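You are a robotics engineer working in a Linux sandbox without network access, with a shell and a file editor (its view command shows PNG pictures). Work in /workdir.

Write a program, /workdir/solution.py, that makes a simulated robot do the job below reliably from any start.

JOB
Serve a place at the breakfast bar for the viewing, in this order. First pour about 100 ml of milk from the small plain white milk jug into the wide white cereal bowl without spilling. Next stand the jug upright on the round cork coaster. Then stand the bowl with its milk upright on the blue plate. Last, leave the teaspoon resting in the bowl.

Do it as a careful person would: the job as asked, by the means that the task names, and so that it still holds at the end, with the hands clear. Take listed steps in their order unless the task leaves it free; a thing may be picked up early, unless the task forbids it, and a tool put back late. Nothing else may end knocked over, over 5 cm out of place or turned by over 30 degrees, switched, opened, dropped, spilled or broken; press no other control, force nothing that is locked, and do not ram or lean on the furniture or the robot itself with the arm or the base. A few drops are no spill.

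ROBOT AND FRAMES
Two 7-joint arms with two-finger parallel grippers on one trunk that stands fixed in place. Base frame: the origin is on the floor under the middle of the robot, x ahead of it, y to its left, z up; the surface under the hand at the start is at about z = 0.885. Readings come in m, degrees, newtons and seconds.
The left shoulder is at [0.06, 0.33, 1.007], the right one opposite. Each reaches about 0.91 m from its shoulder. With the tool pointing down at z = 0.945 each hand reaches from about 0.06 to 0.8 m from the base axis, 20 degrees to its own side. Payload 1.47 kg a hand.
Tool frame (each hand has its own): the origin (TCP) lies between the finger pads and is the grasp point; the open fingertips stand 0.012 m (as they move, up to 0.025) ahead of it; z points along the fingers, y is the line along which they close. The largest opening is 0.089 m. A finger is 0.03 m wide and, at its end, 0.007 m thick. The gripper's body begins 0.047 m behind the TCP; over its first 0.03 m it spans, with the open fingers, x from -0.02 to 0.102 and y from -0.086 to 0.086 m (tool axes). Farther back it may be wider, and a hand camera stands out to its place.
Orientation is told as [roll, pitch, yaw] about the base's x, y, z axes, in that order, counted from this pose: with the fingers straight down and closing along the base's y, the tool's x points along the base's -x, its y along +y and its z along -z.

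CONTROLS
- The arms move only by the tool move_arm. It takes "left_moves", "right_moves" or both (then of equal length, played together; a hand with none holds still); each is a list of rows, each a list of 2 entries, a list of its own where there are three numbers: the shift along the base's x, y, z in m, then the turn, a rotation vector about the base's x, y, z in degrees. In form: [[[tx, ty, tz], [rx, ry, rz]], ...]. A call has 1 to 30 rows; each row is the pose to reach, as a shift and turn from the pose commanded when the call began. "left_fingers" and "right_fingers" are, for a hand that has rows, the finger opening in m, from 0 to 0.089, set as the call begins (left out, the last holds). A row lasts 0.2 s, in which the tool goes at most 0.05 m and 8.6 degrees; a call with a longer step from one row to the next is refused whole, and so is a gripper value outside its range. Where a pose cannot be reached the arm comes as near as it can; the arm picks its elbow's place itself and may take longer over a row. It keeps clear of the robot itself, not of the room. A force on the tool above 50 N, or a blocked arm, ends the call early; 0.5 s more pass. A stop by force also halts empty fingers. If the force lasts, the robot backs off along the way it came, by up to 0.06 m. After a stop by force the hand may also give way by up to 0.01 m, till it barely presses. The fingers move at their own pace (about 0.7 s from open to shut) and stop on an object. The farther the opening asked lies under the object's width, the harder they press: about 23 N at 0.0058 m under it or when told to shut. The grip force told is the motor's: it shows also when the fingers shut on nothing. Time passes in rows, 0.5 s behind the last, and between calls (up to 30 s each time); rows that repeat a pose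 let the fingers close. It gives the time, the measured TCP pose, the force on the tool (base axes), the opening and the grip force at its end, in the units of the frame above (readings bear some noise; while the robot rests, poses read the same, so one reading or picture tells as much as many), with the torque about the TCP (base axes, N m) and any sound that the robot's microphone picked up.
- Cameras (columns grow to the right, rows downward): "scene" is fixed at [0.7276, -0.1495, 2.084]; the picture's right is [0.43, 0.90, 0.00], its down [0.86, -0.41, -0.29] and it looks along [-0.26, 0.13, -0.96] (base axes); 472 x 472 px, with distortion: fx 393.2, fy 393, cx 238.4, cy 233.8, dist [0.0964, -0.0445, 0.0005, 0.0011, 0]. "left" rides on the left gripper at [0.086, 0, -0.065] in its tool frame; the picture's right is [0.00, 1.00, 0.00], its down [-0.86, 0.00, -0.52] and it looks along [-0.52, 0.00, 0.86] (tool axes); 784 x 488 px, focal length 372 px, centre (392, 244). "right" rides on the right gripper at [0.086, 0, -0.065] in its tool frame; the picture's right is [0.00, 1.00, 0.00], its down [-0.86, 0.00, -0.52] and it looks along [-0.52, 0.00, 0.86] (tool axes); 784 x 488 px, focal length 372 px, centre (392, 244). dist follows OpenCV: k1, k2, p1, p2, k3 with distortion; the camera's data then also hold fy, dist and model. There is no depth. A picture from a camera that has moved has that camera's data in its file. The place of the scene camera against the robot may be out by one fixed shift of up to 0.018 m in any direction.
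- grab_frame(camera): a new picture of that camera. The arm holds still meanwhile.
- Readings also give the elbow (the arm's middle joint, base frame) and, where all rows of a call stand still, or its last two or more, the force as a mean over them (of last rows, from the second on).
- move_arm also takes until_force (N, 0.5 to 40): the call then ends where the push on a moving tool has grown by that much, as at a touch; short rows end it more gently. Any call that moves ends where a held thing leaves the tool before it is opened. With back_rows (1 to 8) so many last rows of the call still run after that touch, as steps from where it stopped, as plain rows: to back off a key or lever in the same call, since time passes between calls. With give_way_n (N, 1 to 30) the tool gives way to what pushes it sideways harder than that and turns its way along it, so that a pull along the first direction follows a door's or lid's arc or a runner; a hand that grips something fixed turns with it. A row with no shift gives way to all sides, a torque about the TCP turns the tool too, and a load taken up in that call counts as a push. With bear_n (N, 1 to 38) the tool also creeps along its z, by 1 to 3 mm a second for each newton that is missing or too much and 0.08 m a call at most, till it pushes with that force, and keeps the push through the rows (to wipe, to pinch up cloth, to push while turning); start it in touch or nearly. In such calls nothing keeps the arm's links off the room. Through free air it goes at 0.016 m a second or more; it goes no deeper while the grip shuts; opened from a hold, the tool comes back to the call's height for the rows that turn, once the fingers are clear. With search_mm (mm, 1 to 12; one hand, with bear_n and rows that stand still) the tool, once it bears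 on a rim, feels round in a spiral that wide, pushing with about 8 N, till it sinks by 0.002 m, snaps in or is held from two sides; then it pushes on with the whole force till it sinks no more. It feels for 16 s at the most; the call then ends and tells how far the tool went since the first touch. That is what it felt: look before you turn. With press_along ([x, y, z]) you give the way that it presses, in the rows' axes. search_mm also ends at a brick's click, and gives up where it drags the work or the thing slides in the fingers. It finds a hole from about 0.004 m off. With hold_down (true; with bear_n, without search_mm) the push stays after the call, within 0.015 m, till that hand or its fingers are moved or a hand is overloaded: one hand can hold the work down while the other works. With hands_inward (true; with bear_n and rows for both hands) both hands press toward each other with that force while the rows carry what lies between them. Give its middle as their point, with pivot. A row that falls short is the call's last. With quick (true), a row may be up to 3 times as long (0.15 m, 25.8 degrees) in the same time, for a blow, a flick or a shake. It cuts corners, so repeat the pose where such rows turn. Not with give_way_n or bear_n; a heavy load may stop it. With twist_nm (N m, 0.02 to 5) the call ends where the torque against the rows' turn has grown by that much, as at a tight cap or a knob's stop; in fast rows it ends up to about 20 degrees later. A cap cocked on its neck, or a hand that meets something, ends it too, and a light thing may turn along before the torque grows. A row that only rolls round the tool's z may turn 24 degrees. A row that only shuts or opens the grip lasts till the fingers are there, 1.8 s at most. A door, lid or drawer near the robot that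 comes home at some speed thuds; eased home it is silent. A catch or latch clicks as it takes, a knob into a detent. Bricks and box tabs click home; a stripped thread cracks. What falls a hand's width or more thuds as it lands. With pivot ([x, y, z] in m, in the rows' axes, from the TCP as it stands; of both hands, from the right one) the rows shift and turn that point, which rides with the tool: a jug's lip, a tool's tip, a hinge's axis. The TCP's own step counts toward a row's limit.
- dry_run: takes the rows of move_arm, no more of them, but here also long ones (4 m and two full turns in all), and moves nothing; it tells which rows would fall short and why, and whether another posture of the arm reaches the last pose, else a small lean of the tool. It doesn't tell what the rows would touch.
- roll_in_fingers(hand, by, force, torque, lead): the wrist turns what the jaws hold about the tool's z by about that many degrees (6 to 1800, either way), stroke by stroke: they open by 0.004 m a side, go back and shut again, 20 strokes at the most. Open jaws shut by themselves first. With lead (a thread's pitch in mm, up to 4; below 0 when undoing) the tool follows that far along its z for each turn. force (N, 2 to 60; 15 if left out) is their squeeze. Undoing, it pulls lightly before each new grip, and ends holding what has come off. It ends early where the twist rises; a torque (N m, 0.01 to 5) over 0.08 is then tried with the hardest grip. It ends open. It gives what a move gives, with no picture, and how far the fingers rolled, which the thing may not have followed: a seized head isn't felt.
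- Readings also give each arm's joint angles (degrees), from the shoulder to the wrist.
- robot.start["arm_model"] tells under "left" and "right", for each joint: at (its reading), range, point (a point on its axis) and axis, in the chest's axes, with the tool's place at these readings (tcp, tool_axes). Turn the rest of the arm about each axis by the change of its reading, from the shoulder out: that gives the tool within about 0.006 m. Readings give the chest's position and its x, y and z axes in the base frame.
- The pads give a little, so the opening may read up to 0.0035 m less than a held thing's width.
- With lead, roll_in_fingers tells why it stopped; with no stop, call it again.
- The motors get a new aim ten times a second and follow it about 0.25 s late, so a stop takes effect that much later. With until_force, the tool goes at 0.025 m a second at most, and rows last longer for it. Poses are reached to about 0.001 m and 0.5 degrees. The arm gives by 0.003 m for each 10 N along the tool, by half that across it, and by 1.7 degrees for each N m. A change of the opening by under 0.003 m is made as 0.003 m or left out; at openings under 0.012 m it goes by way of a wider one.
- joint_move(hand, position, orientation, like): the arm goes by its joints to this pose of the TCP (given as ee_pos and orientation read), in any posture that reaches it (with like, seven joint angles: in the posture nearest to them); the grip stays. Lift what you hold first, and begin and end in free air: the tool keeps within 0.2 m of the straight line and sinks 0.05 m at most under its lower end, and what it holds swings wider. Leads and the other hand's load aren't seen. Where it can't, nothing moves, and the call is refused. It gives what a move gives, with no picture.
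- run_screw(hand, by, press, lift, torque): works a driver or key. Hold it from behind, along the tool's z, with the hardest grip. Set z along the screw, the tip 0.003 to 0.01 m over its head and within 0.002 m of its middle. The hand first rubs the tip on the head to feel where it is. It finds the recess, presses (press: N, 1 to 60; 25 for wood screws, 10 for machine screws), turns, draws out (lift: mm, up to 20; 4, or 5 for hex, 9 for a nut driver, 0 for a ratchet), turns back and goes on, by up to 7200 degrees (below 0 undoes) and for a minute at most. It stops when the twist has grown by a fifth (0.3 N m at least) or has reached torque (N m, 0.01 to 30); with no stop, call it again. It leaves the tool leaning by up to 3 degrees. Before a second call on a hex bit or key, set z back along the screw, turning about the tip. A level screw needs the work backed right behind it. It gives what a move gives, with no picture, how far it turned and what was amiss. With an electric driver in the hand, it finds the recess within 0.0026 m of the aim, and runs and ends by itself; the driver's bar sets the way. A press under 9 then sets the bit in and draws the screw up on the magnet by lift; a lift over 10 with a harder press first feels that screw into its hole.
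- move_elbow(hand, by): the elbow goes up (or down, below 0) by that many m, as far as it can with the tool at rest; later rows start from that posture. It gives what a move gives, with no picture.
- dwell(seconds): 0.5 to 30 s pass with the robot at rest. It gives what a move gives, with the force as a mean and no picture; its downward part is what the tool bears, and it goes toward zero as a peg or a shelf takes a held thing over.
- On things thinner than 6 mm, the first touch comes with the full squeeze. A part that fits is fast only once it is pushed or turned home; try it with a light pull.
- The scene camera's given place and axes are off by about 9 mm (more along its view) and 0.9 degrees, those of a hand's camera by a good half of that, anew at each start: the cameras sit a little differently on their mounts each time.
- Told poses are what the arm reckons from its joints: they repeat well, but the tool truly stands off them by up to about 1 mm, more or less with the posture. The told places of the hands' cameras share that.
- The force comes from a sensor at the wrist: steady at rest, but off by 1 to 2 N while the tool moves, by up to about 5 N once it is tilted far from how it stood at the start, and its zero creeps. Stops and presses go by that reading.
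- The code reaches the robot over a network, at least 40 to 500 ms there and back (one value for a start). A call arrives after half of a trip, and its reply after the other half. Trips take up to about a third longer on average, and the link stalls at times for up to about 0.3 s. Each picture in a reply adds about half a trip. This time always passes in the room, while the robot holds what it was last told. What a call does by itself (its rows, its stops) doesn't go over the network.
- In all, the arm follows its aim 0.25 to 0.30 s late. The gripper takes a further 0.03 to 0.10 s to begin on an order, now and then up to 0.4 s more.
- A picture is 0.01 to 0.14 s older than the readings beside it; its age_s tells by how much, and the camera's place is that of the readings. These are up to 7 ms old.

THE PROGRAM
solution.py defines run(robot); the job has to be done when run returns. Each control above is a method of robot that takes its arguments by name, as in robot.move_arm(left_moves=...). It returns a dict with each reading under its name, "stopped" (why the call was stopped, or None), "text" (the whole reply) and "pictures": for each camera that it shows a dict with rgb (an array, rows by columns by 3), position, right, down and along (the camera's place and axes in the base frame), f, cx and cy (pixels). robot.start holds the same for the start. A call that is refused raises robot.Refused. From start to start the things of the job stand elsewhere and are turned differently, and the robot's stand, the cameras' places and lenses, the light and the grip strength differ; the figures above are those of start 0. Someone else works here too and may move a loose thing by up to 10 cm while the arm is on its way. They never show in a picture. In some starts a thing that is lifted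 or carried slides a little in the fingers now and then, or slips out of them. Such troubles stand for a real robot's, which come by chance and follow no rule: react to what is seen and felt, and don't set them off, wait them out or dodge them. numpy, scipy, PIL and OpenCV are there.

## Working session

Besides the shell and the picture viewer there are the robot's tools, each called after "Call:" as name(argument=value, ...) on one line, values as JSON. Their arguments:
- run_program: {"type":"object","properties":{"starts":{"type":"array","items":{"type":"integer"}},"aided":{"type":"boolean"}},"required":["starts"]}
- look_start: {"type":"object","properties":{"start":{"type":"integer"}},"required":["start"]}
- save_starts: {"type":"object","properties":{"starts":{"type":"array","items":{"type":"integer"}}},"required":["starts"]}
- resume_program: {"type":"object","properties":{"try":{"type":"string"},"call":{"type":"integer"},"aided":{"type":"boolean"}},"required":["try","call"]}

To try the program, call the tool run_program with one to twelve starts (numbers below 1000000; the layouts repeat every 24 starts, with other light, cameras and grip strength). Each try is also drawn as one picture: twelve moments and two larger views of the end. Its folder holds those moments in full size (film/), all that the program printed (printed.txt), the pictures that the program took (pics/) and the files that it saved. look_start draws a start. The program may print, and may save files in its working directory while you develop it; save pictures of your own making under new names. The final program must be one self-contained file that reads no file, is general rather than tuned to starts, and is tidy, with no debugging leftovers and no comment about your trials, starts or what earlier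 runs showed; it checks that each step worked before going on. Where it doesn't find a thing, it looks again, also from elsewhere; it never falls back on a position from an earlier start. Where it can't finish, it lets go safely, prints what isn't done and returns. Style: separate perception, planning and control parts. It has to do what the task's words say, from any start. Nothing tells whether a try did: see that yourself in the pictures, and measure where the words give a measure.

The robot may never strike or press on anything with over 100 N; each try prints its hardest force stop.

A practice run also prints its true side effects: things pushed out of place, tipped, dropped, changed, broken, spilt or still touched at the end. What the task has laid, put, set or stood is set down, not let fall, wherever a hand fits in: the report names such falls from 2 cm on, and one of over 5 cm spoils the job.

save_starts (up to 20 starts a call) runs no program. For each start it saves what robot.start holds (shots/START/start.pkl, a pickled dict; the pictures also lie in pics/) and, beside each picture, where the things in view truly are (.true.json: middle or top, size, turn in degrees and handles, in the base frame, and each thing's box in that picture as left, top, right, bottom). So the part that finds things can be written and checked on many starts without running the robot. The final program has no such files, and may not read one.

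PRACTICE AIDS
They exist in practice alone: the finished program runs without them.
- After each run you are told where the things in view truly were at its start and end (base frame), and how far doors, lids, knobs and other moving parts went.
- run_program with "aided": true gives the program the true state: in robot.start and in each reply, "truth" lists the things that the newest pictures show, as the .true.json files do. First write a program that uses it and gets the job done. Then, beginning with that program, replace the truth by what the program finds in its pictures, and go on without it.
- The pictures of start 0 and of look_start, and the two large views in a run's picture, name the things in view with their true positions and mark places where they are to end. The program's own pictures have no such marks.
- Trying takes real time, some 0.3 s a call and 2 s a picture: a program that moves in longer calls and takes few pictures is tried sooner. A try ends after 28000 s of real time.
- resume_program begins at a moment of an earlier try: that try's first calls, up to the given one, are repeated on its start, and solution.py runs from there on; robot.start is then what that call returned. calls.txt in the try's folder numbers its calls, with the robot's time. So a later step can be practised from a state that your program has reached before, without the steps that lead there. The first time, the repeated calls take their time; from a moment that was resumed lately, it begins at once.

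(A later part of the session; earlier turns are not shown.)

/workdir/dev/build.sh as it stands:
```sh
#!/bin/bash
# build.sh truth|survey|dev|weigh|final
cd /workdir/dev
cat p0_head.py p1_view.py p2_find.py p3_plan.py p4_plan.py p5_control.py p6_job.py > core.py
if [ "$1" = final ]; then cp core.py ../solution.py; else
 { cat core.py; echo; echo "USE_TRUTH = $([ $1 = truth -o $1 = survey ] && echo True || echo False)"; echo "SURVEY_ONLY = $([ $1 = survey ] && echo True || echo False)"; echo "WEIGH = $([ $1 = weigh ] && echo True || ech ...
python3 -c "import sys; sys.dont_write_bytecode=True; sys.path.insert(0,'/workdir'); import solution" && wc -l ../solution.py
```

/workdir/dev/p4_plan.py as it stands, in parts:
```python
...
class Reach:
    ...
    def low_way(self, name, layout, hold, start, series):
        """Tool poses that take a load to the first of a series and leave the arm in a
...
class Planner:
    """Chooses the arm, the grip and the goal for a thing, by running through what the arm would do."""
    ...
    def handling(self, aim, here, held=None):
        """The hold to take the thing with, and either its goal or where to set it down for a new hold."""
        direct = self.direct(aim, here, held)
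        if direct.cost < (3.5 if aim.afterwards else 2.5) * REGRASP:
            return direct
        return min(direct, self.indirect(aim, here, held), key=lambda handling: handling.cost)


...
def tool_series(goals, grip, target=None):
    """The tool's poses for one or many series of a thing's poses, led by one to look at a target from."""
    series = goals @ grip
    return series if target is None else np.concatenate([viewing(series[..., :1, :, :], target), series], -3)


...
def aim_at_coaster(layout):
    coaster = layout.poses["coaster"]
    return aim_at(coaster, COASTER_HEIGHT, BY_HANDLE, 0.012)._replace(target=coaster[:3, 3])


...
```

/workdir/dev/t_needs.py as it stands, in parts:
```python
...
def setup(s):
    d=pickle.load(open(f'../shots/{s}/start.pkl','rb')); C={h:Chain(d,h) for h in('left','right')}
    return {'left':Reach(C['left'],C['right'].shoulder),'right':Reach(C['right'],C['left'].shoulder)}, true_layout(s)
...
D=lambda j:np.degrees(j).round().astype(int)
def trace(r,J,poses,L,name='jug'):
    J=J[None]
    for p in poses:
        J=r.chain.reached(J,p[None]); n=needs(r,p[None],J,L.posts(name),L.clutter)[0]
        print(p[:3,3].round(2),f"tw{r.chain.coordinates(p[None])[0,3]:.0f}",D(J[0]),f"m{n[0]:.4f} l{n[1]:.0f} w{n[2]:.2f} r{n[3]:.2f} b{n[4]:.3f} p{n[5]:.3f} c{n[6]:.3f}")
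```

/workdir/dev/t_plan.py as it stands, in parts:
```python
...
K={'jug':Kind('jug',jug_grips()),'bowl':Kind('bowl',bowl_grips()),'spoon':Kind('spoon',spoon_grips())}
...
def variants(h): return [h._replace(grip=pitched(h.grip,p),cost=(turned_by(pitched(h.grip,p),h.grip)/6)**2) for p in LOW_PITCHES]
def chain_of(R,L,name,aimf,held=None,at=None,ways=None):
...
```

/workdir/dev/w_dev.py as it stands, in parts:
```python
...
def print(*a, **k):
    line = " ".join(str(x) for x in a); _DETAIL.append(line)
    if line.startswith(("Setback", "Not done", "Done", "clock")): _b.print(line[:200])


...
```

```bash
cd /workdir/dev; export OMP_NUM_THREADS=1 OPENBLAS_NUM_THREADS=1; sed -i "s/^LEAST_PITCH = 11.0.*/LOW_PITCHES = (11.0, 17.0, 24.0)  # of a hand at the jug's handle; a flatter one would touch the bar/" p3_plan.py; ./build.sh dev; SLID=1 timeout 570 python3 t_plan.py plan5.png 1 2 3 9 11 15 20 22 2>&1 | sort -n | cut -c1-260
```

```text
2067 ../solution.py
1 r(p24,90)c6.5[0.56 s1.7] |P r(p11,90)c1.7 |CO r(p24,90)c7.3[0.17 s1.8]  |B r(p70,80)c0.3[0.45 s0.4]  |S l(p90,180)c1.5[0.50 s1.2]  3s
2 r(p24,90)c4.7[0.68 s2.0] |P r(p11,90)c2.4 |CO r(p17,90)c4.7[0.31 s3.9]  |B r(p70,-60)c0.2[0.38 s0.2]  |S l(p90,180)c1.0[0.38 s0.7]  3s
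3 l(p18,90)c5.7[0.58 s1.8] |P NONE |CO l(p11,90)c5.7[0.24 s3.4]  |B r(p70,-60)c0.2[0.31 s0.1]  |S l(p90,180)c1.2[0.50 s0.9]  3s
9 l(p43,0)c10.7stop(0.78,0.00,0)[0.14 s0.2] r(p24,90)c6.5[0.81 s1.8] |P r(p11,90)c3.1 |CO r(p17,90)c4.5[0.51 s2.7]  |B r(p70,-80)c0.3[0.44 s0.2]  |S l(p90,180)c0.6[0.40 s0.5]  13s
11 r(p43,-160)c12.3stop(0.78,-0.22,120)[0.02 s0.7] r(p12,-90)c6.5[0.94 s2.6] |P r(p11,-90)c1.6 |CO r(p17,-90)c3.5[0.47 s2.5]  |B r(p70,-100)c0.3[0.36 s0.2]  |S l(p90,180)c1.1[0.56 s0.8]  9s
15 l(p24,90)c5.8[0.50 s2.4] |P l(p11,90)c2.5 |CO l(p11,90)c2.0[0.42 s104.5]  |B l(p70,-0)c0.4[0.45 s0.3]  |S l(p90,180)c1.2[0.43 s0.8]  3s
20 l(p18,90)c11.8[0.62 s3.2] |P l(p11,90)c1.0 |CO l(p11,90)c6.0[0.19 s3.7]  |B r(p70,-80)c0.3[0.40 s0.2]  |S l(p90,180)c0.7[0.44 s0.5]  12s
22 l(p24,90)c14.2[0.58 s1.3] |P l(p11,90)c1.2 |CO l(p11,90)c12.3stop(0.80,-0.08,-60)[0.52 s2.3] r(p24,90)c3.6[0.34 s1.6]  |B r(p70,-80)c0.3[0.44 s0.2]  |S l(p90,180)c1.2[0.38 s0.6]  27s
```

```bash
cd /workdir/dev; export OMP_NUM_THREADS=1 OPENBLAS_NUM_THREADS=1; cat > t_dbg.py <<'E'
import os; os.environ['SLID']='1'
from t_needs import *
for s in (15,):
    R,L=setup(s); W=[]
    a,h,at=chain_of(R,L,'jug',aim_to_pour,ways=W); r=R[h.hand]; print(a,D(h.joints))
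    aim=aim_at_coaster(L); p=Planner(R,L,K['jug']).handling(aim,at,variants(h)); h=p.hold
    ser=tool_series(p.goal,h.grip,aim.target)
    trace(r,h.joints,[at@h.grip,*ser],L)
    w,c=r.low_way('jug',L,h,at@h.grip,ser); print(c)
    trace(r,h.joints,[*w[::2],*ser],L)
E
python3 t_dbg.py
```

```text
l(p24,90)c5.8[0.50 s2.4]  [ 82 -41   1 158 109 -33 -90]
[0.28 0.05 1.05] tw6 [ 82 -41   1 158 109 -33 -90] m0.0000 l23 w0.25 r0.05 b0.155 p0.155 c0.442
[0.7  0.09 1.05] tw9 [ 66  20 -48 106  89  16 -64] m0.0000 l75 w0.49 r0.13 b0.157 p0.176 c0.325
[0.87 0.05 0.97] tw7 [ 41  62 -42  60 144  27 -94] m0.0000 l31 w0.62 r0.15 b0.044 p0.064 c0.300
[0.87 0.05 0.95] tw7 [ 41  64 -42  60 147  28 -97] m0.0000 l28 w0.62 r0.15 b0.024 p0.051 c0.298
2.365000581557749
[0.28 0.05 1.05] tw6 [ 82 -41   1 158 109 -33 -90] m0.0000 l23 w0.25 r0.05 b0.155 p0.155 c0.442
[0.32 0.05 1.05] tw5 [ 79 -39  -3 156 106 -29 -90] m0.0000 l25 w0.26 r0.05 b0.156 p0.137 c0.425
[0.35 0.05 1.05] tw3 [ 76 -36  -7 154 102 -26 -90] m0.0000 l27 w0.27 r0.06 b0.156 p0.124 c0.411
[0.38 0.05 1.05] tw3 [ 74 -33 -10 152  99 -22 -88] m0.0000 l29 w0.28 r0.06 b0.156 p0.115 c0.399
[0.4  0.05 1.05] tw2 [ 71 -29 -13 149  95 -19 -86] m0.0000 l32 w0.30 r0.07 b0.157 p0.110 c0.388
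[0.43 0.05 1.05] tw2 [ 69 -25 -16 146  91 -16 -83] m0.0002 l35 w0.31 r0.08 b0.157 p0.108 c0.378
[0.46 0.06 1.05] tw2 [ 68 -22 -19 144  87 -13 -80] m0.0007 l37 w0.32 r0.09 b0.157 p0.109 c0.369
[0.49 0.06 1.05] tw2 [ 70 -18 -24 140  84 -11 -78] m0.0014 l41 w0.34 r0.11 b0.157 p0.110 c0.362
[0.52 0.06 1.05] tw2 [ 74 -14 -31 136  86  -9 -79] m0.0017 l45 w0.36 r0.13 b0.157 p0.114 c0.356
[0.54 0.06 1.05] tw3 [ 75 -10 -35 131  90  -6 -83] m0.0007 l50 w0.39 r0.15 b0.157 p0.120 c0.352
[0.57 0.06 1.05] tw3 [ 74  -5 -37 127  90  -2 -81] m0.0000 l54 w0.40 r0.15 b0.157 p0.129 c0.348
[0.59 0.07 1.05] tw4 [ 73  -1 -39 123  89   1 -78] m0.0000 l58 w0.42 r0.15 b0.157 p0.141 c0.345
[0.62 0.07 1.05] tw5 [ 71   4 -41 120  89   4 -75] m0.0000 l61 w0.43 r0.15 b0.158 p0.154 c0.341
[0.64 0.08 1.05] tw5 [ 69   8 -42 116  89   8 -73] m0.0000 l65 w0.45 r0.14 b0.157 p0.167 c0.337
[0.66 0.08 1.05] tw6 [ 67  12 -43 113  89  10 -70] m0.0000 l68 w0.46 r0.14 b0.156 p0.168 c0.332
[0.68 0.09 1.05] tw7 [ 65  16 -44 109  89  13 -68] m0.0000 l72 w0.48 r0.14 b0.154 p0.171 c0.328
[0.7  0.09 1.05] tw9 [ 63  19 -44 106  88  15 -64] m0.0000 l75 w0.49 r0.13 b0.157 p0.176 c0.325
[0.7  0.09 1.05] tw9 [ 63  19 -44 106  88  15 -64] m0.0000 l75 w0.49 r0.13 b0.157 p0.176 c0.325
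[0.87 0.05 0.97] tw7 [ 40  62 -40  59 143  26 -95] m0.0000 l32 w0.62 r0.15 b0.044 p0.064 c0.300
[0.87 0.05 0.95] tw7 [ 40  63 -39  60 146  27 -98] m0.0000 l29 w0.62 r0.15 b0.024 p0.051 c0.298
```

Call:
run_program(starts=[22,71,73,75,76,80,81,82], aided=true)

```text
start 22: the program crashed; ended at 8 s after 2 calls; force stops 0; side effects: none; picture: runs/031_start22/film.png
truly, at the start (base frame, m): milk jug middle [0.821, -0.027, 0.935], turned 65.0 degrees; cereal bowl middle [0.525, -0.397, 0.919], turned -161.0 degrees; coaster middle [0.82, -0.234, 0.888], turned -36.0 degrees; side plate middle [0.5, 0.015, 0.903], turned -90.0 degrees; teaspoon middle [0.585, 0.367, 0.892], turned -83.0 degrees; round place mat middle [0.5, 0.705, 0.887], turned -90.0 degrees; teacup middle [0.745, 0.46, 0.92], turned 110.0 degrees
truly, at the end (base frame, m): milk jug middle [0.821, -0.027, 0.935], turned 65.0 degrees; cereal bowl middle [0.525, -0.397, 0.919], turned -161.0 degrees; coaster middle [0.82, -0.234, 0.888], turned -36.0 degrees; side plate middle [0.5, 0.015, 0.903], turned -90.0 degrees; teaspoon middle [0.585, 0.367, 0.892], turned -83.0 degrees; teacup middle [0.745, 0.25, 0.92], turned -110.0 degrees

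clock 7.5 calls 2 pics 0 cpu 0
Traceback (most recent call last):
  File "solution.py", line 2061, in run
    else: _run(_Proxy(robot))
          ~~~~^^^^^^^^^^^^^^^
  File "solution.py", line 1825, in run
    while steps and server.attempt(steps[0][1]):
                    ~~~~~~~~~~~~~~^^^^^^^^^^^^^
  File "solution.py", line 1808, in attempt
    if step():
       ~~~~^^
  File "solution.py", line 1481, in survey
    self.travel(arm, pose)
    ~~~~~~~~~~~^^^^^^^^^^^
  File "solution.py", line 1471, in travel
    arm.go_to(goal, posture)
    ~~~~~~~~~^^^^^^^^^^^^^^^
  File "solution.py", line 1364, in go_to
    self.swing(goal, posture)
    ~~~~~~~~~~^^^^^^^^^^^^^^^
  File "solution.py", line 2038, in _sw
    if d > 8: print(f"   [{_S['calls']}] SWING", like.round(), self.read("joint angles")); _NOTES.extend([f"swing{d:.0f}"] * (d > 25))
                                                                                                         ~~~~~~~~~~~~~~~~~~^~~~~~~~~~
TypeError: can't multiply sequence by non-int of type 'numpy.bool'

start 71: the program crashed; ended at 19 s after 7 calls; force stops 0; side effects: none; picture: runs/031_start71/film.png
truly, at the start (base frame, m): milk jug middle [0.875, -0.189, 0.935], turned -70.0 degrees; cereal bowl middle [0.291, -0.057, 0.919], turned -46.0 degrees; coaster middle [0.711, -0.427, 0.888], turned 59.0 degrees; side plate middle [0.647, 0.152, 0.903], turned -135.0 degrees; teaspoon middle [0.771, 0.473, 0.892], turned 148.0 degrees
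truly, at the end (base frame, m): milk jug middle [0.875, -0.189, 0.935], turned -70.0 degrees; cereal bowl middle [0.291, -0.057, 0.919], turned -46.0 degrees; coaster middle [0.711, -0.427, 0.888], turned 59.0 degrees; side plate middle [0.647, 0.152, 0.903], turned -135.0 degrees; teaspoon middle [0.771, 0.473, 0.892], turned 148.0 degrees

clock 18.5 calls 7 pics 2 cpu 2
Traceback (most recent call last):
  File "solution.py", line 2061, in run
    else: _run(_Proxy(robot))
          ~~~~^^^^^^^^^^^^^^^
  File "solution.py", line 1825, in run
    while steps and server.attempt(steps[0][1]):
                    ~~~~~~~~~~~~~~^^^^^^^^^^^^^
  File "solution.py", line 1808, in attempt
    if step():
       ~~~~^^
  File "solution.py", line 1481, in survey
    self.travel(arm, pose)
    ~~~~~~~~~~~^^^^^^^^^^^
  File "solution.py", line 1471, in travel
    arm.go_to(goal, posture)
    ~~~~~~~~~^^^^^^^^^^^^^^^
  File "solution.py", line 1364, in go_to
    self.swing(goal, posture)
    ~~~~~~~~~~^^^^^^^^^^^^^^^
  File "solution.py", line 2038, in _sw
    if d > 8: print(f"   [{_S['calls']}] SWING", like.round(), self.read("joint angles")); _NOTES.extend([f"swing{d:.0f}"] * (d > 25))
                                                                                                         ~~~~~~~~~~~~~~~~~~^~~~~~~~~~
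TypeError: can't multiply sequence by non-int of type 'numpy.bool'

start 73: the program crashed; ended at 8 s after 2 calls; force stops 0; side effects: none; picture: runs/031_start73/film.png
truly, at the start (base frame, m): milk jug middle [0.828, 0.052, 0.935], turned 163.0 degrees; cereal bowl middle [0.493, -0.233, 0.919], turned -105.0 degrees; coaster middle [0.698, -0.133, 0.888], turned 100.0 degrees; side plate middle [0.35, 0.165, 0.903], turned -90.0 degrees; teaspoon middle [0.209, 0.582, 0.892], turned 75.0 degrees; dinner plate middle [0.35, 0.165, 0.899], turned -90.0 degrees; round place mat middle [0.35, 0.165, 0.886], turned -90.0 degrees
truly, at the end (base frame, m): milk jug middle [0.828, 0.052, 0.935], turned 163.0 degrees; cereal bowl middle [0.493, -0.233, 0.919], turned -105.0 degrees; coaster middle [0.698, -0.133, 0.888], turned 100.0 degrees; side plate middle [0.35, 0.165, 0.903], turned -90.0 degrees; teaspoon middle [0.209, 0.582, 0.892], turned 75.0 degrees

clock 7.8 calls 2 pics 0 cpu 0
Traceback (most recent call last):
  File "solution.py", line 2061, in run
    else: _run(_Proxy(robot))
          ~~~~^^^^^^^^^^^^^^^
  File "solution.py", line 1825, in run
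    while steps and server.attempt(steps[0][1]):
                    ~~~~~~~~~~~~~~^^^^^^^^^^^^^
  File "solution.py", line 1808, in attempt
    if step():
       ~~~~^^
  File "solution.py", line 1481, in survey
    self.travel(arm, pose)
    ~~~~~~~~~~~^^^^^^^^^^^
  File "solution.py", line 1471, in travel
    arm.go_to(goal, posture)
    ~~~~~~~~~^^^^^^^^^^^^^^^
  File "solution.py", line 1364, in go_to
    self.swing(goal, posture)
    ~~~~~~~~~~^^^^^^^^^^^^^^^
  File "solution.py", line 2038, in _sw
    if d > 8: print(f"   [{_S['calls']}] SWING", like.round(), self.read("joint angles")); _NOTES.extend([f"swing{d:.0f}"] * (d > 25))
                                                                                                         ~~~~~~~~~~~~~~~~~~^~~~~~~~~~
TypeError: can't multiply sequence by non-int of type 'numpy.bool'

start 75: the program crashed; ended at 18 s after 7 calls; force stops 0; side effects: none; picture: runs/031_start75/film.png
truly, at the start (base frame, m): milk jug middle [0.838, -0.06, 0.935], turned 73.0 degrees; cereal bowl middle [0.52, -0.26, 0.919], turned 89.0 degrees; coaster middle [0.794, -0.234, 0.888], turned 27.0 degrees; side plate middle [0.45, 0.015, 0.903], turned -90.0 degrees; teaspoon middle [0.317, 0.353, 0.892], turned 80.0 degrees; dinner plate middle [0.45, 0.015, 0.899], turned -90.0 degrees; round place mat middle [0.45, 0.015, 0.886], turned -90.0 degrees
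truly, at the end (base frame, m): milk jug middle [0.838, -0.06, 0.935], turned 73.0 degrees; cereal bowl middle [0.52, -0.26, 0.919], turned 89.0 degrees; coaster middle [0.794, -0.234, 0.888], turned 27.0 degrees; side plate middle [0.45, 0.015, 0.903], turned -90.0 degrees; teaspoon middle [0.317, 0.353, 0.892], turned 80.0 degrees

clock 17.9 calls 7 pics 2 cpu 2
Traceback (most recent call last):
  File "solution.py", line 2061, in run
    else: _run(_Proxy(robot))
          ~~~~^^^^^^^^^^^^^^^
  File "solution.py", line 1825, in run
    while steps and server.attempt(steps[0][1]):
                    ~~~~~~~~~~~~~~^^^^^^^^^^^^^
  File "solution.py", line 1808, in attempt
    if step():
       ~~~~^^
  File "solution.py", line 1481, in survey
    self.travel(arm, pose)
    ~~~~~~~~~~~^^^^^^^^^^^
  File "solution.py", line 1471, in travel
    arm.go_to(goal, posture)
    ~~~~~~~~~^^^^^^^^^^^^^^^
  File "solution.py", line 1364, in go_to
    self.swing(goal, posture)
    ~~~~~~~~~~^^^^^^^^^^^^^^^
  File "solution.py", line 2038, in _sw
    if d > 8: print(f"   [{_S['calls']}] SWING", like.round(), self.read("joint angles")); _NOTES.extend([f"swing{d:.0f}"] * (d > 25))
                                                                                                         ~~~~~~~~~~~~~~~~~~^~~~~~~~~~
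TypeError: can't multiply sequence by non-int of type 'numpy.bool'

start 76: the program crashed; ended at 8 s after 2 calls; force stops 0; side effects: none; picture: runs/031_start76/film.png
truly, at the start (base frame, m): milk jug middle [0.934, -0.22, 0.935], turned 41.0 degrees; cereal bowl middle [0.327, -0.018, 0.919], turned -178.0 degrees; coaster middle [0.636, -0.266, 0.888], turned -64.0 degrees; side plate middle [0.647, 0.152, 0.903], turned -135.0 degrees; teaspoon middle [0.74, 0.46, 0.892], turned -170.0 degrees
truly, at the end (base frame, m): milk jug middle [0.934, -0.22, 0.935], turned 41.0 degrees; cereal bowl middle [0.327, -0.018, 0.919], turned -178.0 degrees; coaster middle [0.636, -0.266, 0.888], turned -64.0 degrees; side plate middle [0.647, 0.152, 0.903], turned -135.0 degrees; teaspoon middle [0.74, 0.46, 0.892], turned -170.0 degrees; dinner plate middle [0.647, 0.152, 0.899], turned -135.0 degrees; round place mat middle [0.647, 0.152, 0.886], turned -135.0 degrees

clock 8.0 calls 2 pics 0 cpu 0
Traceback (most recent call last):
  File "solution.py", line 2061, in run
    else: _run(_Proxy(robot))
          ~~~~^^^^^^^^^^^^^^^
  File "solution.py", line 1825, in run
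    while steps and server.attempt(steps[0][1]):
                    ~~~~~~~~~~~~~~^^^^^^^^^^^^^
  File "solution.py", line 1808, in attempt
    if step():
       ~~~~^^
  File "solution.py", line 1481, in survey
    self.travel(arm, pose)
    ~~~~~~~~~~~^^^^^^^^^^^
  File "solution.py", line 1471, in travel
    arm.go_to(goal, posture)
    ~~~~~~~~~^^^^^^^^^^^^^^^
  File "solution.py", line 1364, in go_to
    self.swing(goal, posture)
    ~~~~~~~~~~^^^^^^^^^^^^^^^
  File "solution.py", line 2038, in _sw
    if d > 8: print(f"   [{_S['calls']}] SWING", like.round(), self.read("joint angles")); _NOTES.extend([f"swing{d:.0f}"] * (d > 25))
                                                                                                         ~~~~~~~~~~~~~~~~~~^~~~~~~~~~
TypeError: can't multiply sequence by non-int of type 'numpy.bool'

start 80: the program crashed; ended at 8 s after 2 calls; force stops 0; side effects: none; picture: runs/031_start80/film.png
truly, at the start (base frame, m): milk jug middle [0.746, 0.066, 0.935], turned 141.0 degrees; cereal bowl middle [0.469, -0.216, 0.919], turned -123.0 degrees; coaster middle [0.745, -0.103, 0.888], turned -25.0 degrees; side plate middle [0.35, 0.065, 0.903], turned -90.0 degrees; teaspoon middle [0.225, 0.471, 0.892], turned 104.0 degrees; dinner plate middle [0.35, 0.065, 0.899], turned -90.0 degrees; round place mat middle [0.35, 0.065, 0.886], turned -90.0 degrees
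truly, at the end (base frame, m): milk jug middle [0.746, 0.066, 0.935], turned 141.0 degrees; cereal bowl middle [0.469, -0.216, 0.919], turned -123.0 degrees; coaster middle [0.745, -0.103, 0.888], turned -25.0 degrees; side plate middle [0.35, 0.065, 0.903], turned -90.0 degrees; teaspoon middle [0.225, 0.471, 0.892], turned 104.0 degrees; teapot lid middle [0.71, 0.403, 0.992], turned -90.0 degrees; teacup middle [0.595, 0.3, 0.92], turned -110.0 degrees; tea bag middle [0.73, 0.268, 0.894]

clock 7.9 calls 2 pics 0 cpu 0
Traceback (most recent call last):
  File "solution.py", line 2061, in run
    else: _run(_Proxy(robot))
          ~~~~^^^^^^^^^^^^^^^
  File "solution.py", line 1825, in run
    while steps and server.attempt(steps[0][1]):
                    ~~~~~~~~~~~~~~^^^^^^^^^^^^^
  File "solution.py", line 1808, in attempt
    if step():
       ~~~~^^
  File "solution.py", line 1481, in survey
    self.travel(arm, pose)
    ~~~~~~~~~~~^^^^^^^^^^^
  File "solution.py", line 1471, in travel
    arm.go_to(goal, posture)
    ~~~~~~~~~^^^^^^^^^^^^^^^
  File "solution.py", line 1364, in go_to
    self.swing(goal, posture)
    ~~~~~~~~~~^^^^^^^^^^^^^^^
  File "solution.py", line 2038, in _sw
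    if d > 8: print(f"   [{_S['calls']}] SWING", like.round(), self.read("joint angles")); _NOTES.extend([f"swing{d:.0f}"] * (d > 25))
                                                                                                         ~~~~~~~~~~~~~~~~~~^~~~~~~~~~
TypeError: can't multiply sequence by non-int of type 'numpy.bool'

start 81: the program crashed; ended at 19 s after 7 calls; force stops 0; side effects: none; picture: runs/031_start81/film.png
truly, at the start (base frame, m): milk jug middle [0.742, 0.047, 0.935], turned -180.0 degrees; cereal bowl middle [0.364, -0.442, 0.919], turned -31.0 degrees; coaster middle [0.857, -0.149, 0.888], turned -82.0 degrees; side plate middle [0.35, -0.035, 0.903], turned -90.0 degrees; teaspoon middle [0.387, 0.292, 0.892], turned 158.0 degrees; round place mat middle [0.35, 0.655, 0.887], turned -90.0 degrees; teacup middle [0.595, 0.41, 0.92], turned 110.0 degrees; tap lever middle [0.64, 0.545, 0.966], turned to 0.0 degrees (shut 0.0, open 50.0); washing-up liquid pump middle [0.588, 0.73, 1.043], slid to -0.0 (shut 0.0, open 0.013); teacup middle [0.595, 0.2, 0.92], turned -110.0 degrees; dinner plate middle [0.35, -0.035, 0.899], turned -90.0 degrees; teapot lid middle [0.71, 0.303, 0.992], turned -90.0 degrees; round place mat middle [0.35, -0.035, 0.886], turned -90.0 degrees; tea tray middle [0.66, 0.305, 0.893], turned -90.0 degrees; washing-up liquid bottle middle [0.575, 0.73, 0.946], turned -90.0 degrees
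truly, at the end (base frame, m): milk jug middle [0.742, 0.047, 0.935], turned -180.0 degrees; cereal bowl middle [0.364, -0.442, 0.919], turned -31.0 degrees; coaster middle [0.857, -0.149, 0.888], turned -82.0 degrees; side plate middle [0.35, -0.035, 0.903], turned -90.0 degrees; teaspoon middle [0.387, 0.292, 0.892], turned 158.0 degrees
truly, parts that move: tap lever turns from 0 (shut) to 50 (open) degrees: 0 at the start, 0 to 0 on the way, 0 at the end; washing-up liquid pump slides from 0 (shut) to 13 (open) mm: -0 at the start, -0 to -0 on the way, -0 at the end

clock 18.9 calls 7 pics 2 cpu 2
Traceback (most recent call last):
  File "solution.py", line 2061, in run
    else: _run(_Proxy(robot))
          ~~~~^^^^^^^^^^^^^^^
  File "solution.py", line 1825, in run
    while steps and server.attempt(steps[0][1]):
                    ~~~~~~~~~~~~~~^^^^^^^^^^^^^
  File "solution.py", line 1808, in attempt
    if step():
       ~~~~^^
  File "solution.py", line 1481, in survey
    self.travel(arm, pose)
    ~~~~~~~~~~~^^^^^^^^^^^
  File "solution.py", line 1471, in travel
    arm.go_to(goal, posture)
    ~~~~~~~~~^^^^^^^^^^^^^^^
  File "solution.py", line 1364, in go_to
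    self.swing(goal, posture)
    ~~~~~~~~~~^^^^^^^^^^^^^^^
  File "solution.py", line 2038, in _sw
    if d > 8: print(f"   [{_S['calls']}] SWING", like.round(), self.read("joint angles")); _NOTES.extend([f"swing{d:.0f}"] * (d > 25))
                                                                                                         ~~~~~~~~~~~~~~~~~~^~~~~~~~~~
TypeError: can't multiply sequence by non-int of type 'numpy.bool'

start 82: the program crashed; ended at 20 s after 7 calls; force stops 0; side effects: none; picture: runs/031_start82/film.png
truly, at the start (base frame, m): milk jug middle [0.848, -0.151, 0.935], turned -66.0 degrees; cereal bowl middle [0.336, -0.338, 0.919], turned 130.0 degrees; coaster middle [0.791, 0.001, 0.888], turned -92.0 degrees; side plate middle [0.4, 0.065, 0.903], turned -90.0 degrees; teaspoon middle [0.427, 0.317, 0.892], turned -107.0 degrees; dinner plate middle [0.4, 0.065, 0.899], turned -90.0 degrees; round place mat middle [0.4, 0.065, 0.886], turned -90.0 degrees
truly, at the end (base frame, m): milk jug middle [0.848, -0.151, 0.935], turned -66.0 degrees; cereal bowl middle [0.336, -0.338, 0.919], turned 130.0 degrees; coaster middle [0.791, 0.001, 0.888], turned -92.0 degrees; side plate middle [0.4, 0.065, 0.903], turned -90.0 degrees; teaspoon middle [0.427, 0.317, 0.892], turned -107.0 degrees

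clock 19.4 calls 7 pics 2 cpu 2
Traceback (most recent call last):
  File "solution.py", line 2061, in run
    else: _run(_Proxy(robot))
          ~~~~^^^^^^^^^^^^^^^
  File "solution.py", line 1825, in run
    while steps and server.attempt(steps[0][1]):
                    ~~~~~~~~~~~~~~^^^^^^^^^^^^^
  File "solution.py", line 1808, in attempt
    if step():
       ~~~~^^
  File "solution.py", line 1481, in survey
    self.travel(arm, pose)
    ~~~~~~~~~~~^^^^^^^^^^^
  File "solution.py", line 1471, in travel
    arm.go_to(goal, posture)
    ~~~~~~~~~^^^^^^^^^^^^^^^
  File "solution.py", line 1364, in go_to
    self.swing(goal, posture)
    ~~~~~~~~~~^^^^^^^^^^^^^^^
  File "solution.py", line 2038, in _sw
    if d > 8: print(f"   [{_S['calls']}] SWING", like.round(), self.read("joint angles")); _NOTES.extend([f"swing{d:.0f}"] * (d > 25))
                                                                                                         ~~~~~~~~~~~~~~~~~~^~~~~~~~~~
TypeError: can't multiply sequence by non-int of type 'numpy.bool'
```

```bash
cd /workdir/dev; sed -i 's/\* (d > 25))/* int(d > 25))/' w_dev.py; ./build.sh dev; rm -rf ../runs/031_*; python3 -m pyflakes core.py 2>&1 | head
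```

```text
2067 ../solution.py
python3.13: No module named pyflakes
```

Call:
run_program(starts=[22], aided=true)

```text
start 22: the program ran to its end; ended at 419 s after 204 calls; force stops 0; side effects: none; picture: runs/032_start22/film.png
truly, at the start (base frame, m): milk jug middle [0.821, -0.027, 0.935], turned 65.0 degrees; cereal bowl middle [0.525, -0.397, 0.919], turned -161.0 degrees; coaster middle [0.82, -0.234, 0.888], turned -36.0 degrees; side plate middle [0.5, 0.015, 0.903], turned -90.0 degrees; teaspoon middle [0.585, 0.367, 0.892], turned -83.0 degrees; round place mat middle [0.5, 0.705, 0.887], turned -90.0 degrees; teacup middle [0.745, 0.46, 0.92], turned 110.0 degrees
truly, at the end (base frame, m): milk jug middle [0.829, -0.215, 0.941], turned 75.0 degrees; cereal bowl middle [0.505, 0.015, 0.932], turned -100.0 degrees; coaster middle [0.82, -0.234, 0.888], turned -36.0 degrees; side plate middle [0.5, 0.015, 0.903], turned -90.0 degrees; teaspoon middle [0.524, 0.049, 0.947], turned -121.0 degrees
truly, parts that move: tap lever turns from 0 (shut) to 50 (open) degrees: 0 at the start, 0 to 0 on the way, 0 at the end
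Done, with about 106 ml of milk in the bowl
[L14] gj15.5 held@9:turn9 [h13] ml0/0.08 gj14.9 gj14.3 r123w28 [h13] ml0/0.07 r51w73 ml70/0.78 r14w44 [h13] ml106/0.81 [h13stop] [R5] [R3] gj13.6 held@32:turn19 [h6] gb15.2 streak0.43
clock 419.0 calls 204 pics 49 cpu 99
```

Call:
run_program(starts=[71,73,75,76,80,81,82,83], aided=true)

```text
start 71: the program ran to its end; ended at 409 s after 242 calls; force stops 0; side effects: none; picture: runs/033_start71/film.png
truly, at the start (base frame, m): milk jug middle [0.875, -0.189, 0.935], turned -70.0 degrees; cereal bowl middle [0.291, -0.057, 0.919], turned -46.0 degrees; coaster middle [0.711, -0.427, 0.888], turned 59.0 degrees; side plate middle [0.647, 0.152, 0.903], turned -135.0 degrees; teaspoon middle [0.771, 0.473, 0.892], turned 148.0 degrees
truly, at the end (base frame, m): milk jug middle [0.72, -0.447, 0.941], turned -70.0 degrees; cereal bowl middle [0.648, 0.151, 0.932], turned 15.0 degrees; coaster middle [0.711, -0.427, 0.888], turned 59.0 degrees; side plate middle [0.647, 0.152, 0.903], turned -135.0 degrees; teaspoon middle [0.684, 0.151, 0.947], turned 168.0 degrees
Setback: stopped in row 14 (left hand): the held thing left the tool; the commanded pose is now the measured one
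Setback: no way to handle the spoon
Setback: no way to handle the spoon
Setback: no way to handle the spoon
Setback: no way to handle the spoon
Setback: no way to handle the spoon
Setback: no way to handle the spoon
Setback: no way to handle the spoon
Not done: leave the spoon in the bowl
[R14stop] held@10:turn12 [h9stop] [R6] [L10stop] [R6] held@22:turn13 [h2] ml0/0.05 r124w0 ml12/0.73 r34w130 [h2] ml100/0.81 [h1] gj12.3
clock 408.5 calls 242 pics 54 cpu 75

start 73: the program ran to its end; ended at 280 s after 161 calls; force stops 0; side effects: none; picture: runs/033_start73/film.png
truly, at the start (base frame, m): milk jug middle [0.828, 0.052, 0.935], turned 163.0 degrees; cereal bowl middle [0.493, -0.233, 0.919], turned -105.0 degrees; coaster middle [0.698, -0.133, 0.888], turned 100.0 degrees; side plate middle [0.35, 0.165, 0.903], turned -90.0 degrees; teaspoon middle [0.209, 0.582, 0.892], turned 75.0 degrees; dinner plate middle [0.35, 0.165, 0.899], turned -90.0 degrees; round place mat middle [0.35, 0.165, 0.886], turned -90.0 degrees
truly, at the end (base frame, m): milk jug middle [0.684, -0.117, 0.941], turned 111.0 degrees; cereal bowl middle [0.348, 0.168, 0.932], turned -60.0 degrees; coaster middle [0.698, -0.133, 0.888], turned 100.0 degrees; side plate middle [0.35, 0.165, 0.903], turned -90.0 degrees; teaspoon middle [0.326, 0.144, 0.946], turned 44.0 degrees
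Done, with about 98 ml of milk in the bowl
[R6] ml0/0.06 slid [h3] ml0/0.07 r124w2 [h3] ml0/0.07 r33w73 ml86/0.80 r18w13 ml98/0.81 [h2] streak0.24
clock 280.1 calls 161 pics 36 cpu 30

start 75: the program ran to its end; ended at 238 s after 142 calls; force stops 0; side effects: none; picture: runs/033_start75/film.png
truly, at the start (base frame, m): milk jug middle [0.838, -0.06, 0.935], turned 73.0 degrees; cereal bowl middle [0.52, -0.26, 0.919], turned 89.0 degrees; coaster middle [0.794, -0.234, 0.888], turned 27.0 degrees; side plate middle [0.45, 0.015, 0.903], turned -90.0 degrees; teaspoon middle [0.317, 0.353, 0.892], turned 80.0 degrees; dinner plate middle [0.45, 0.015, 0.899], turned -90.0 degrees; round place mat middle [0.45, 0.015, 0.886], turned -90.0 degrees
truly, at the end (base frame, m): milk jug middle [0.793, -0.217, 0.941], turned 89.0 degrees; cereal bowl middle [0.452, 0.013, 0.932], turned 134.0 degrees; coaster middle [0.794, -0.234, 0.888], turned 26.0 degrees; side plate middle [0.45, 0.015, 0.903], turned -90.0 degrees; teaspoon middle [0.475, -0.01, 0.946], turned 135.0 degrees
Done, with about 92 ml of milk in the bowl
[L6] gj15.2 held@9:turn11 [h4] ml0/0.09 r124w0 ml10/0.59 r32w58 gj14.3 [h4] ml92/0.74 [h2] streak0.42
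clock 238.1 calls 142 pics 33 cpu 30

start 76: the program ran to its end; ended at 429 s after 186 calls; force stops 0; side effects: none; picture: runs/033_start76/film.png
truly, at the start (base frame, m): milk jug middle [0.934, -0.22, 0.935], turned 41.0 degrees; cereal bowl middle [0.327, -0.018, 0.919], turned -178.0 degrees; coaster middle [0.636, -0.266, 0.888], turned -64.0 degrees; side plate middle [0.647, 0.152, 0.903], turned -135.0 degrees; teaspoon middle [0.74, 0.46, 0.892], turned -170.0 degrees
truly, at the end (base frame, m): milk jug middle [0.644, -0.253, 0.941], turned 67.0 degrees; cereal bowl middle [0.648, 0.151, 0.932], turned -132.0 degrees; coaster middle [0.636, -0.267, 0.888], turned -64.0 degrees; side plate middle [0.647, 0.152, 0.903], turned -135.0 degrees; teaspoon middle [0.677, 0.134, 0.946], turned 149.0 degrees
Done, with about 100 ml of milk in the bowl
[R11stop] [L4] [h2] ml0/0.03 r123w8 ml0/0.03 r32w81 ml81/0.79 r11w29 ml100/0.81 [h2] gj14.7 streak0.52
clock 428.5 calls 186 pics 43 cpu 66

start 80: the program ran to its end; ended at 333 s after 181 calls; force stops 0; side effects: none; picture: runs/033_start80/film.png
truly, at the start (base frame, m): milk jug middle [0.746, 0.066, 0.935], turned 141.0 degrees; cereal bowl middle [0.469, -0.216, 0.919], turned -123.0 degrees; coaster middle [0.745, -0.103, 0.888], turned -25.0 degrees; side plate middle [0.35, 0.065, 0.903], turned -90.0 degrees; teaspoon middle [0.225, 0.471, 0.892], turned 104.0 degrees; dinner plate middle [0.35, 0.065, 0.899], turned -90.0 degrees; round place mat middle [0.35, 0.065, 0.886], turned -90.0 degrees
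truly, at the end (base frame, m): milk jug middle [0.742, -0.088, 0.941], turned 104.0 degrees; cereal bowl middle [0.348, 0.065, 0.932], turned -91.0 degrees; coaster middle [0.745, -0.103, 0.888], turned -25.0 degrees; side plate middle [0.35, 0.065, 0.903], turned -90.0 degrees; teaspoon middle [0.329, 0.035, 0.947], turned 60.0 degrees
truly, parts that move: tap lever turns from 0 (shut) to 50 (open) degrees: 0 at the start, 0 to 0 on the way, 0 at the end
Done, with about 98 ml of milk in the bowl
[L3] ml0/0.06 r125w20 ml0/0.06 slid [h3] ml0/0.06 r46w55 ml65/0.76 r12w41 ml98/0.80 [h1] close-spoon@31:0.06 spoon@32:moved85 streak0.46
clock 333.1 calls 181 pics 38 cpu 33

start 81: the program ran to its end; ended at 191 s after 52 calls; force stops 8, the hardest at 61 N; side effects: none; picture: runs/033_start81/film.png
truly, at the start (base frame, m): milk jug middle [0.742, 0.047, 0.935], turned -180.0 degrees; cereal bowl middle [0.364, -0.442, 0.919], turned -31.0 degrees; coaster middle [0.857, -0.149, 0.888], turned -82.0 degrees; side plate middle [0.35, -0.035, 0.903], turned -90.0 degrees; teaspoon middle [0.387, 0.292, 0.892], turned 158.0 degrees; round place mat middle [0.35, 0.655, 0.887], turned -90.0 degrees; teacup middle [0.595, 0.41, 0.92], turned 110.0 degrees; tap lever middle [0.64, 0.545, 0.966], turned to 0.0 degrees (shut 0.0, open 50.0); washing-up liquid pump middle [0.588, 0.73, 1.043], slid to -0.0 (shut 0.0, open 0.013); teacup middle [0.595, 0.2, 0.92], turned -110.0 degrees; dinner plate middle [0.35, -0.035, 0.899], turned -90.0 degrees; teapot lid middle [0.71, 0.303, 0.992], turned -90.0 degrees; round place mat middle [0.35, -0.035, 0.886], turned -90.0 degrees; tea tray middle [0.66, 0.305, 0.893], turned -90.0 degrees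; washing-up liquid bottle middle [0.575, 0.73, 0.946], turned -90.0 degrees
truly, at the end (base frame, m): milk jug middle [0.742, 0.047, 0.935], turned -180.0 degrees; cereal bowl middle [0.364, -0.442, 0.919], turned -31.0 degrees; coaster middle [0.857, -0.149, 0.888], turned -82.0 degrees; side plate middle [0.35, -0.035, 0.903], turned -90.0 degrees; teaspoon middle [0.387, 0.292, 0.892], turned 158.0 degrees
truly, parts that move: tap lever turns from 0 (shut) to 50 (open) degrees: 0 at the start, 0 to 0 on the way, 0 at the end; washing-up liquid pump slides from 0 (shut) to 13 (open) mm: -0 at the start, -0 to -0 on the way, -0 at the end
Setback: left hand to [0.7  0.18 1.02]: stopped in row 6 (left hand): the force on the tool passed its limit at 61 N (the readings are from after the stop); the commanded pose is now the measured one
Setback: left hand to [0.7  0.18 1.02]: stopped in row 6 (left hand): the force on the tool passed its limit at 59 N (the readings are from after the stop); the commanded pose is now the measured one
Setback: left hand to [0.7  0.17 1.02]: stopped in row 6 (left hand): the force on the tool passed its limit at 59 N (the readings are from after the stop); the commanded pose is now the measured one
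Setback: left hand to [0.7  0.18 1.02]: stopped in row 6 (left hand): the force on the tool passed its limit at 57 N (the readings are from after the stop); the commanded pose is now the measured one
Setback: left hand to [0.7  0.17 1.02]: stopped in row 6 (left hand): the force on the tool passed its limit at 60 N (the readings are from after the stop); the commanded pose is now the measured one
Setback: left hand to [0.7  0.18 1.02]: stopped in row 6 (left hand): the force on the tool passed its limit at 59 N (the readings are from after the stop); the commanded pose is now the measured one
Setback: left hand to [0.7  0.18 1.02]: stopped in row 6 (left hand): the force on the tool passed its limit at 59 N (the readings are from after the stop); the commanded pose is now the measured one
Setback: left hand to [0.7  0.18 1.02]: stopped in row 6 (left hand): the force on the tool passed its limit at 57 N (the readings are from after the stop); the commanded pose is now the measured one
Not done: pour the milk into the bowl
Not done: stand the jug on the coaster
Not done: stand the bowl on the plate
Not done: leave the spoon in the bowl
[L12] FAIL [L12] FAIL [L12] FAIL [L12] FAIL [L12] FAIL [L12] FAIL [L12] FAIL [L12] FAIL
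clock 191.2 calls 52 pics 4 cpu 112

start 82: the program ran to its end; ended at 354 s after 180 calls; force stops 0; side effects: none; picture: runs/033_start82/film.png
truly, at the start (base frame, m): milk jug middle [0.848, -0.151, 0.935], turned -66.0 degrees; cereal bowl middle [0.336, -0.338, 0.919], turned 130.0 degrees; coaster middle [0.791, 0.001, 0.888], turned -92.0 degrees; side plate middle [0.4, 0.065, 0.903], turned -90.0 degrees; teaspoon middle [0.427, 0.317, 0.892], turned -107.0 degrees; dinner plate middle [0.4, 0.065, 0.899], turned -90.0 degrees; round place mat middle [0.4, 0.065, 0.886], turned -90.0 degrees
truly, at the end (base frame, m): milk jug middle [0.804, -0.01, 0.941], turned -35.0 degrees; cereal bowl middle [0.403, 0.065, 0.932], turned 130.0 degrees; coaster middle [0.791, 0.001, 0.888], turned -92.0 degrees; side plate middle [0.4, 0.065, 0.903], turned -90.0 degrees; teaspoon middle [0.43, 0.072, 0.945], turned -164.0 degrees
truly, parts that move: tap lever turns from 0 (shut) to 50 (open) degrees: 0 at the start, 0 to 0 on the way, 0 at the end
Setback: right hand to [0.51 0.08 1.05]: no way there
Done, with about 100 ml of milk in the bowl
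[bowl] [R5] way104 FAIL [h5] gj15.5 [h3] ml0/0.10 gj14.8 r124w13 ml0/0.08 r37w69 ml81/0.77 r19w6 [h3] ml100/0.76 [h1] streak0.89
clock 353.5 calls 180 pics 39 cpu 36

start 83: the program ran to its end; ended at 203 s after 95 calls; force stops 0; side effects: none; picture: runs/033_start83/film.png
truly, at the start (base frame, m): milk jug middle [0.819, -0.227, 0.935], turned 11.0 degrees; cereal bowl middle [0.304, -0.471, 0.919], turned -113.0 degrees; coaster middle [0.657, -0.291, 0.888], turned -115.0 degrees; side plate middle [0.35, -0.135, 0.903], turned -90.0 degrees; teaspoon middle [0.307, 0.294, 0.892], turned 108.0 degrees; dinner plate middle [0.35, -0.135, 0.899], turned -90.0 degrees; round place mat middle [0.35, -0.135, 0.886], turned -90.0 degrees; teacup middle [0.595, 0.1, 0.92], turned -110.0 degrees
truly, at the end (base frame, m): milk jug middle [0.596, -0.295, 0.94], turned 110.0 degrees; cereal bowl middle [0.432, -0.38, 0.919], turned -98.0 degrees; coaster middle [0.657, -0.291, 0.888], turned -115.0 degrees; side plate middle [0.35, -0.135, 0.903], turned -90.0 degrees; teaspoon middle [0.307, 0.294, 0.892], turned 108.0 degrees
truly, parts that move: tap lever turns from 0 (shut) to 50 (open) degrees: 0 at the start, 0 to 0 on the way, 0 at the end
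Setback: stopped in row 9 (right hand): the held thing left the tool; the commanded pose is now the measured one
Setback: stopped in row 13 (right hand): the held thing left the tool; the commanded pose is now the measured one
Setback: left hand to [ 0.35 -0.12  1.14]: out of reach
Setback: left hand to [ 0.35 -0.12  1.14]: out of reach
Setback: left hand to [ 0.35 -0.12  1.14]: out of reach
Setback: left hand to [ 0.35 -0.12  1.14]: out of reach
Setback: left hand to [ 0.35 -0.12  1.14]: out of reach
Setback: left hand to [ 0.35 -0.12  1.14]: out of reach
Not done: pour the milk into the bowl
Not done: stand the jug on the coaster
Not done: stand the bowl on the plate
Not done: leave the spoon in the bowl
[R13stop] [R13stop] jug@9:moved50 [R13stop] [L10stop] jug@14:miss0.32 jug@15:moved22 [bowl] [L7] FAIL swing218 [L7] FAIL swing218 [L7] FAIL swing218 [L7] FAIL swing218 [L7] FAIL swing218 [L7] FAIL swing218
clock 203.4 calls 95 pics 19 cpu 69
```

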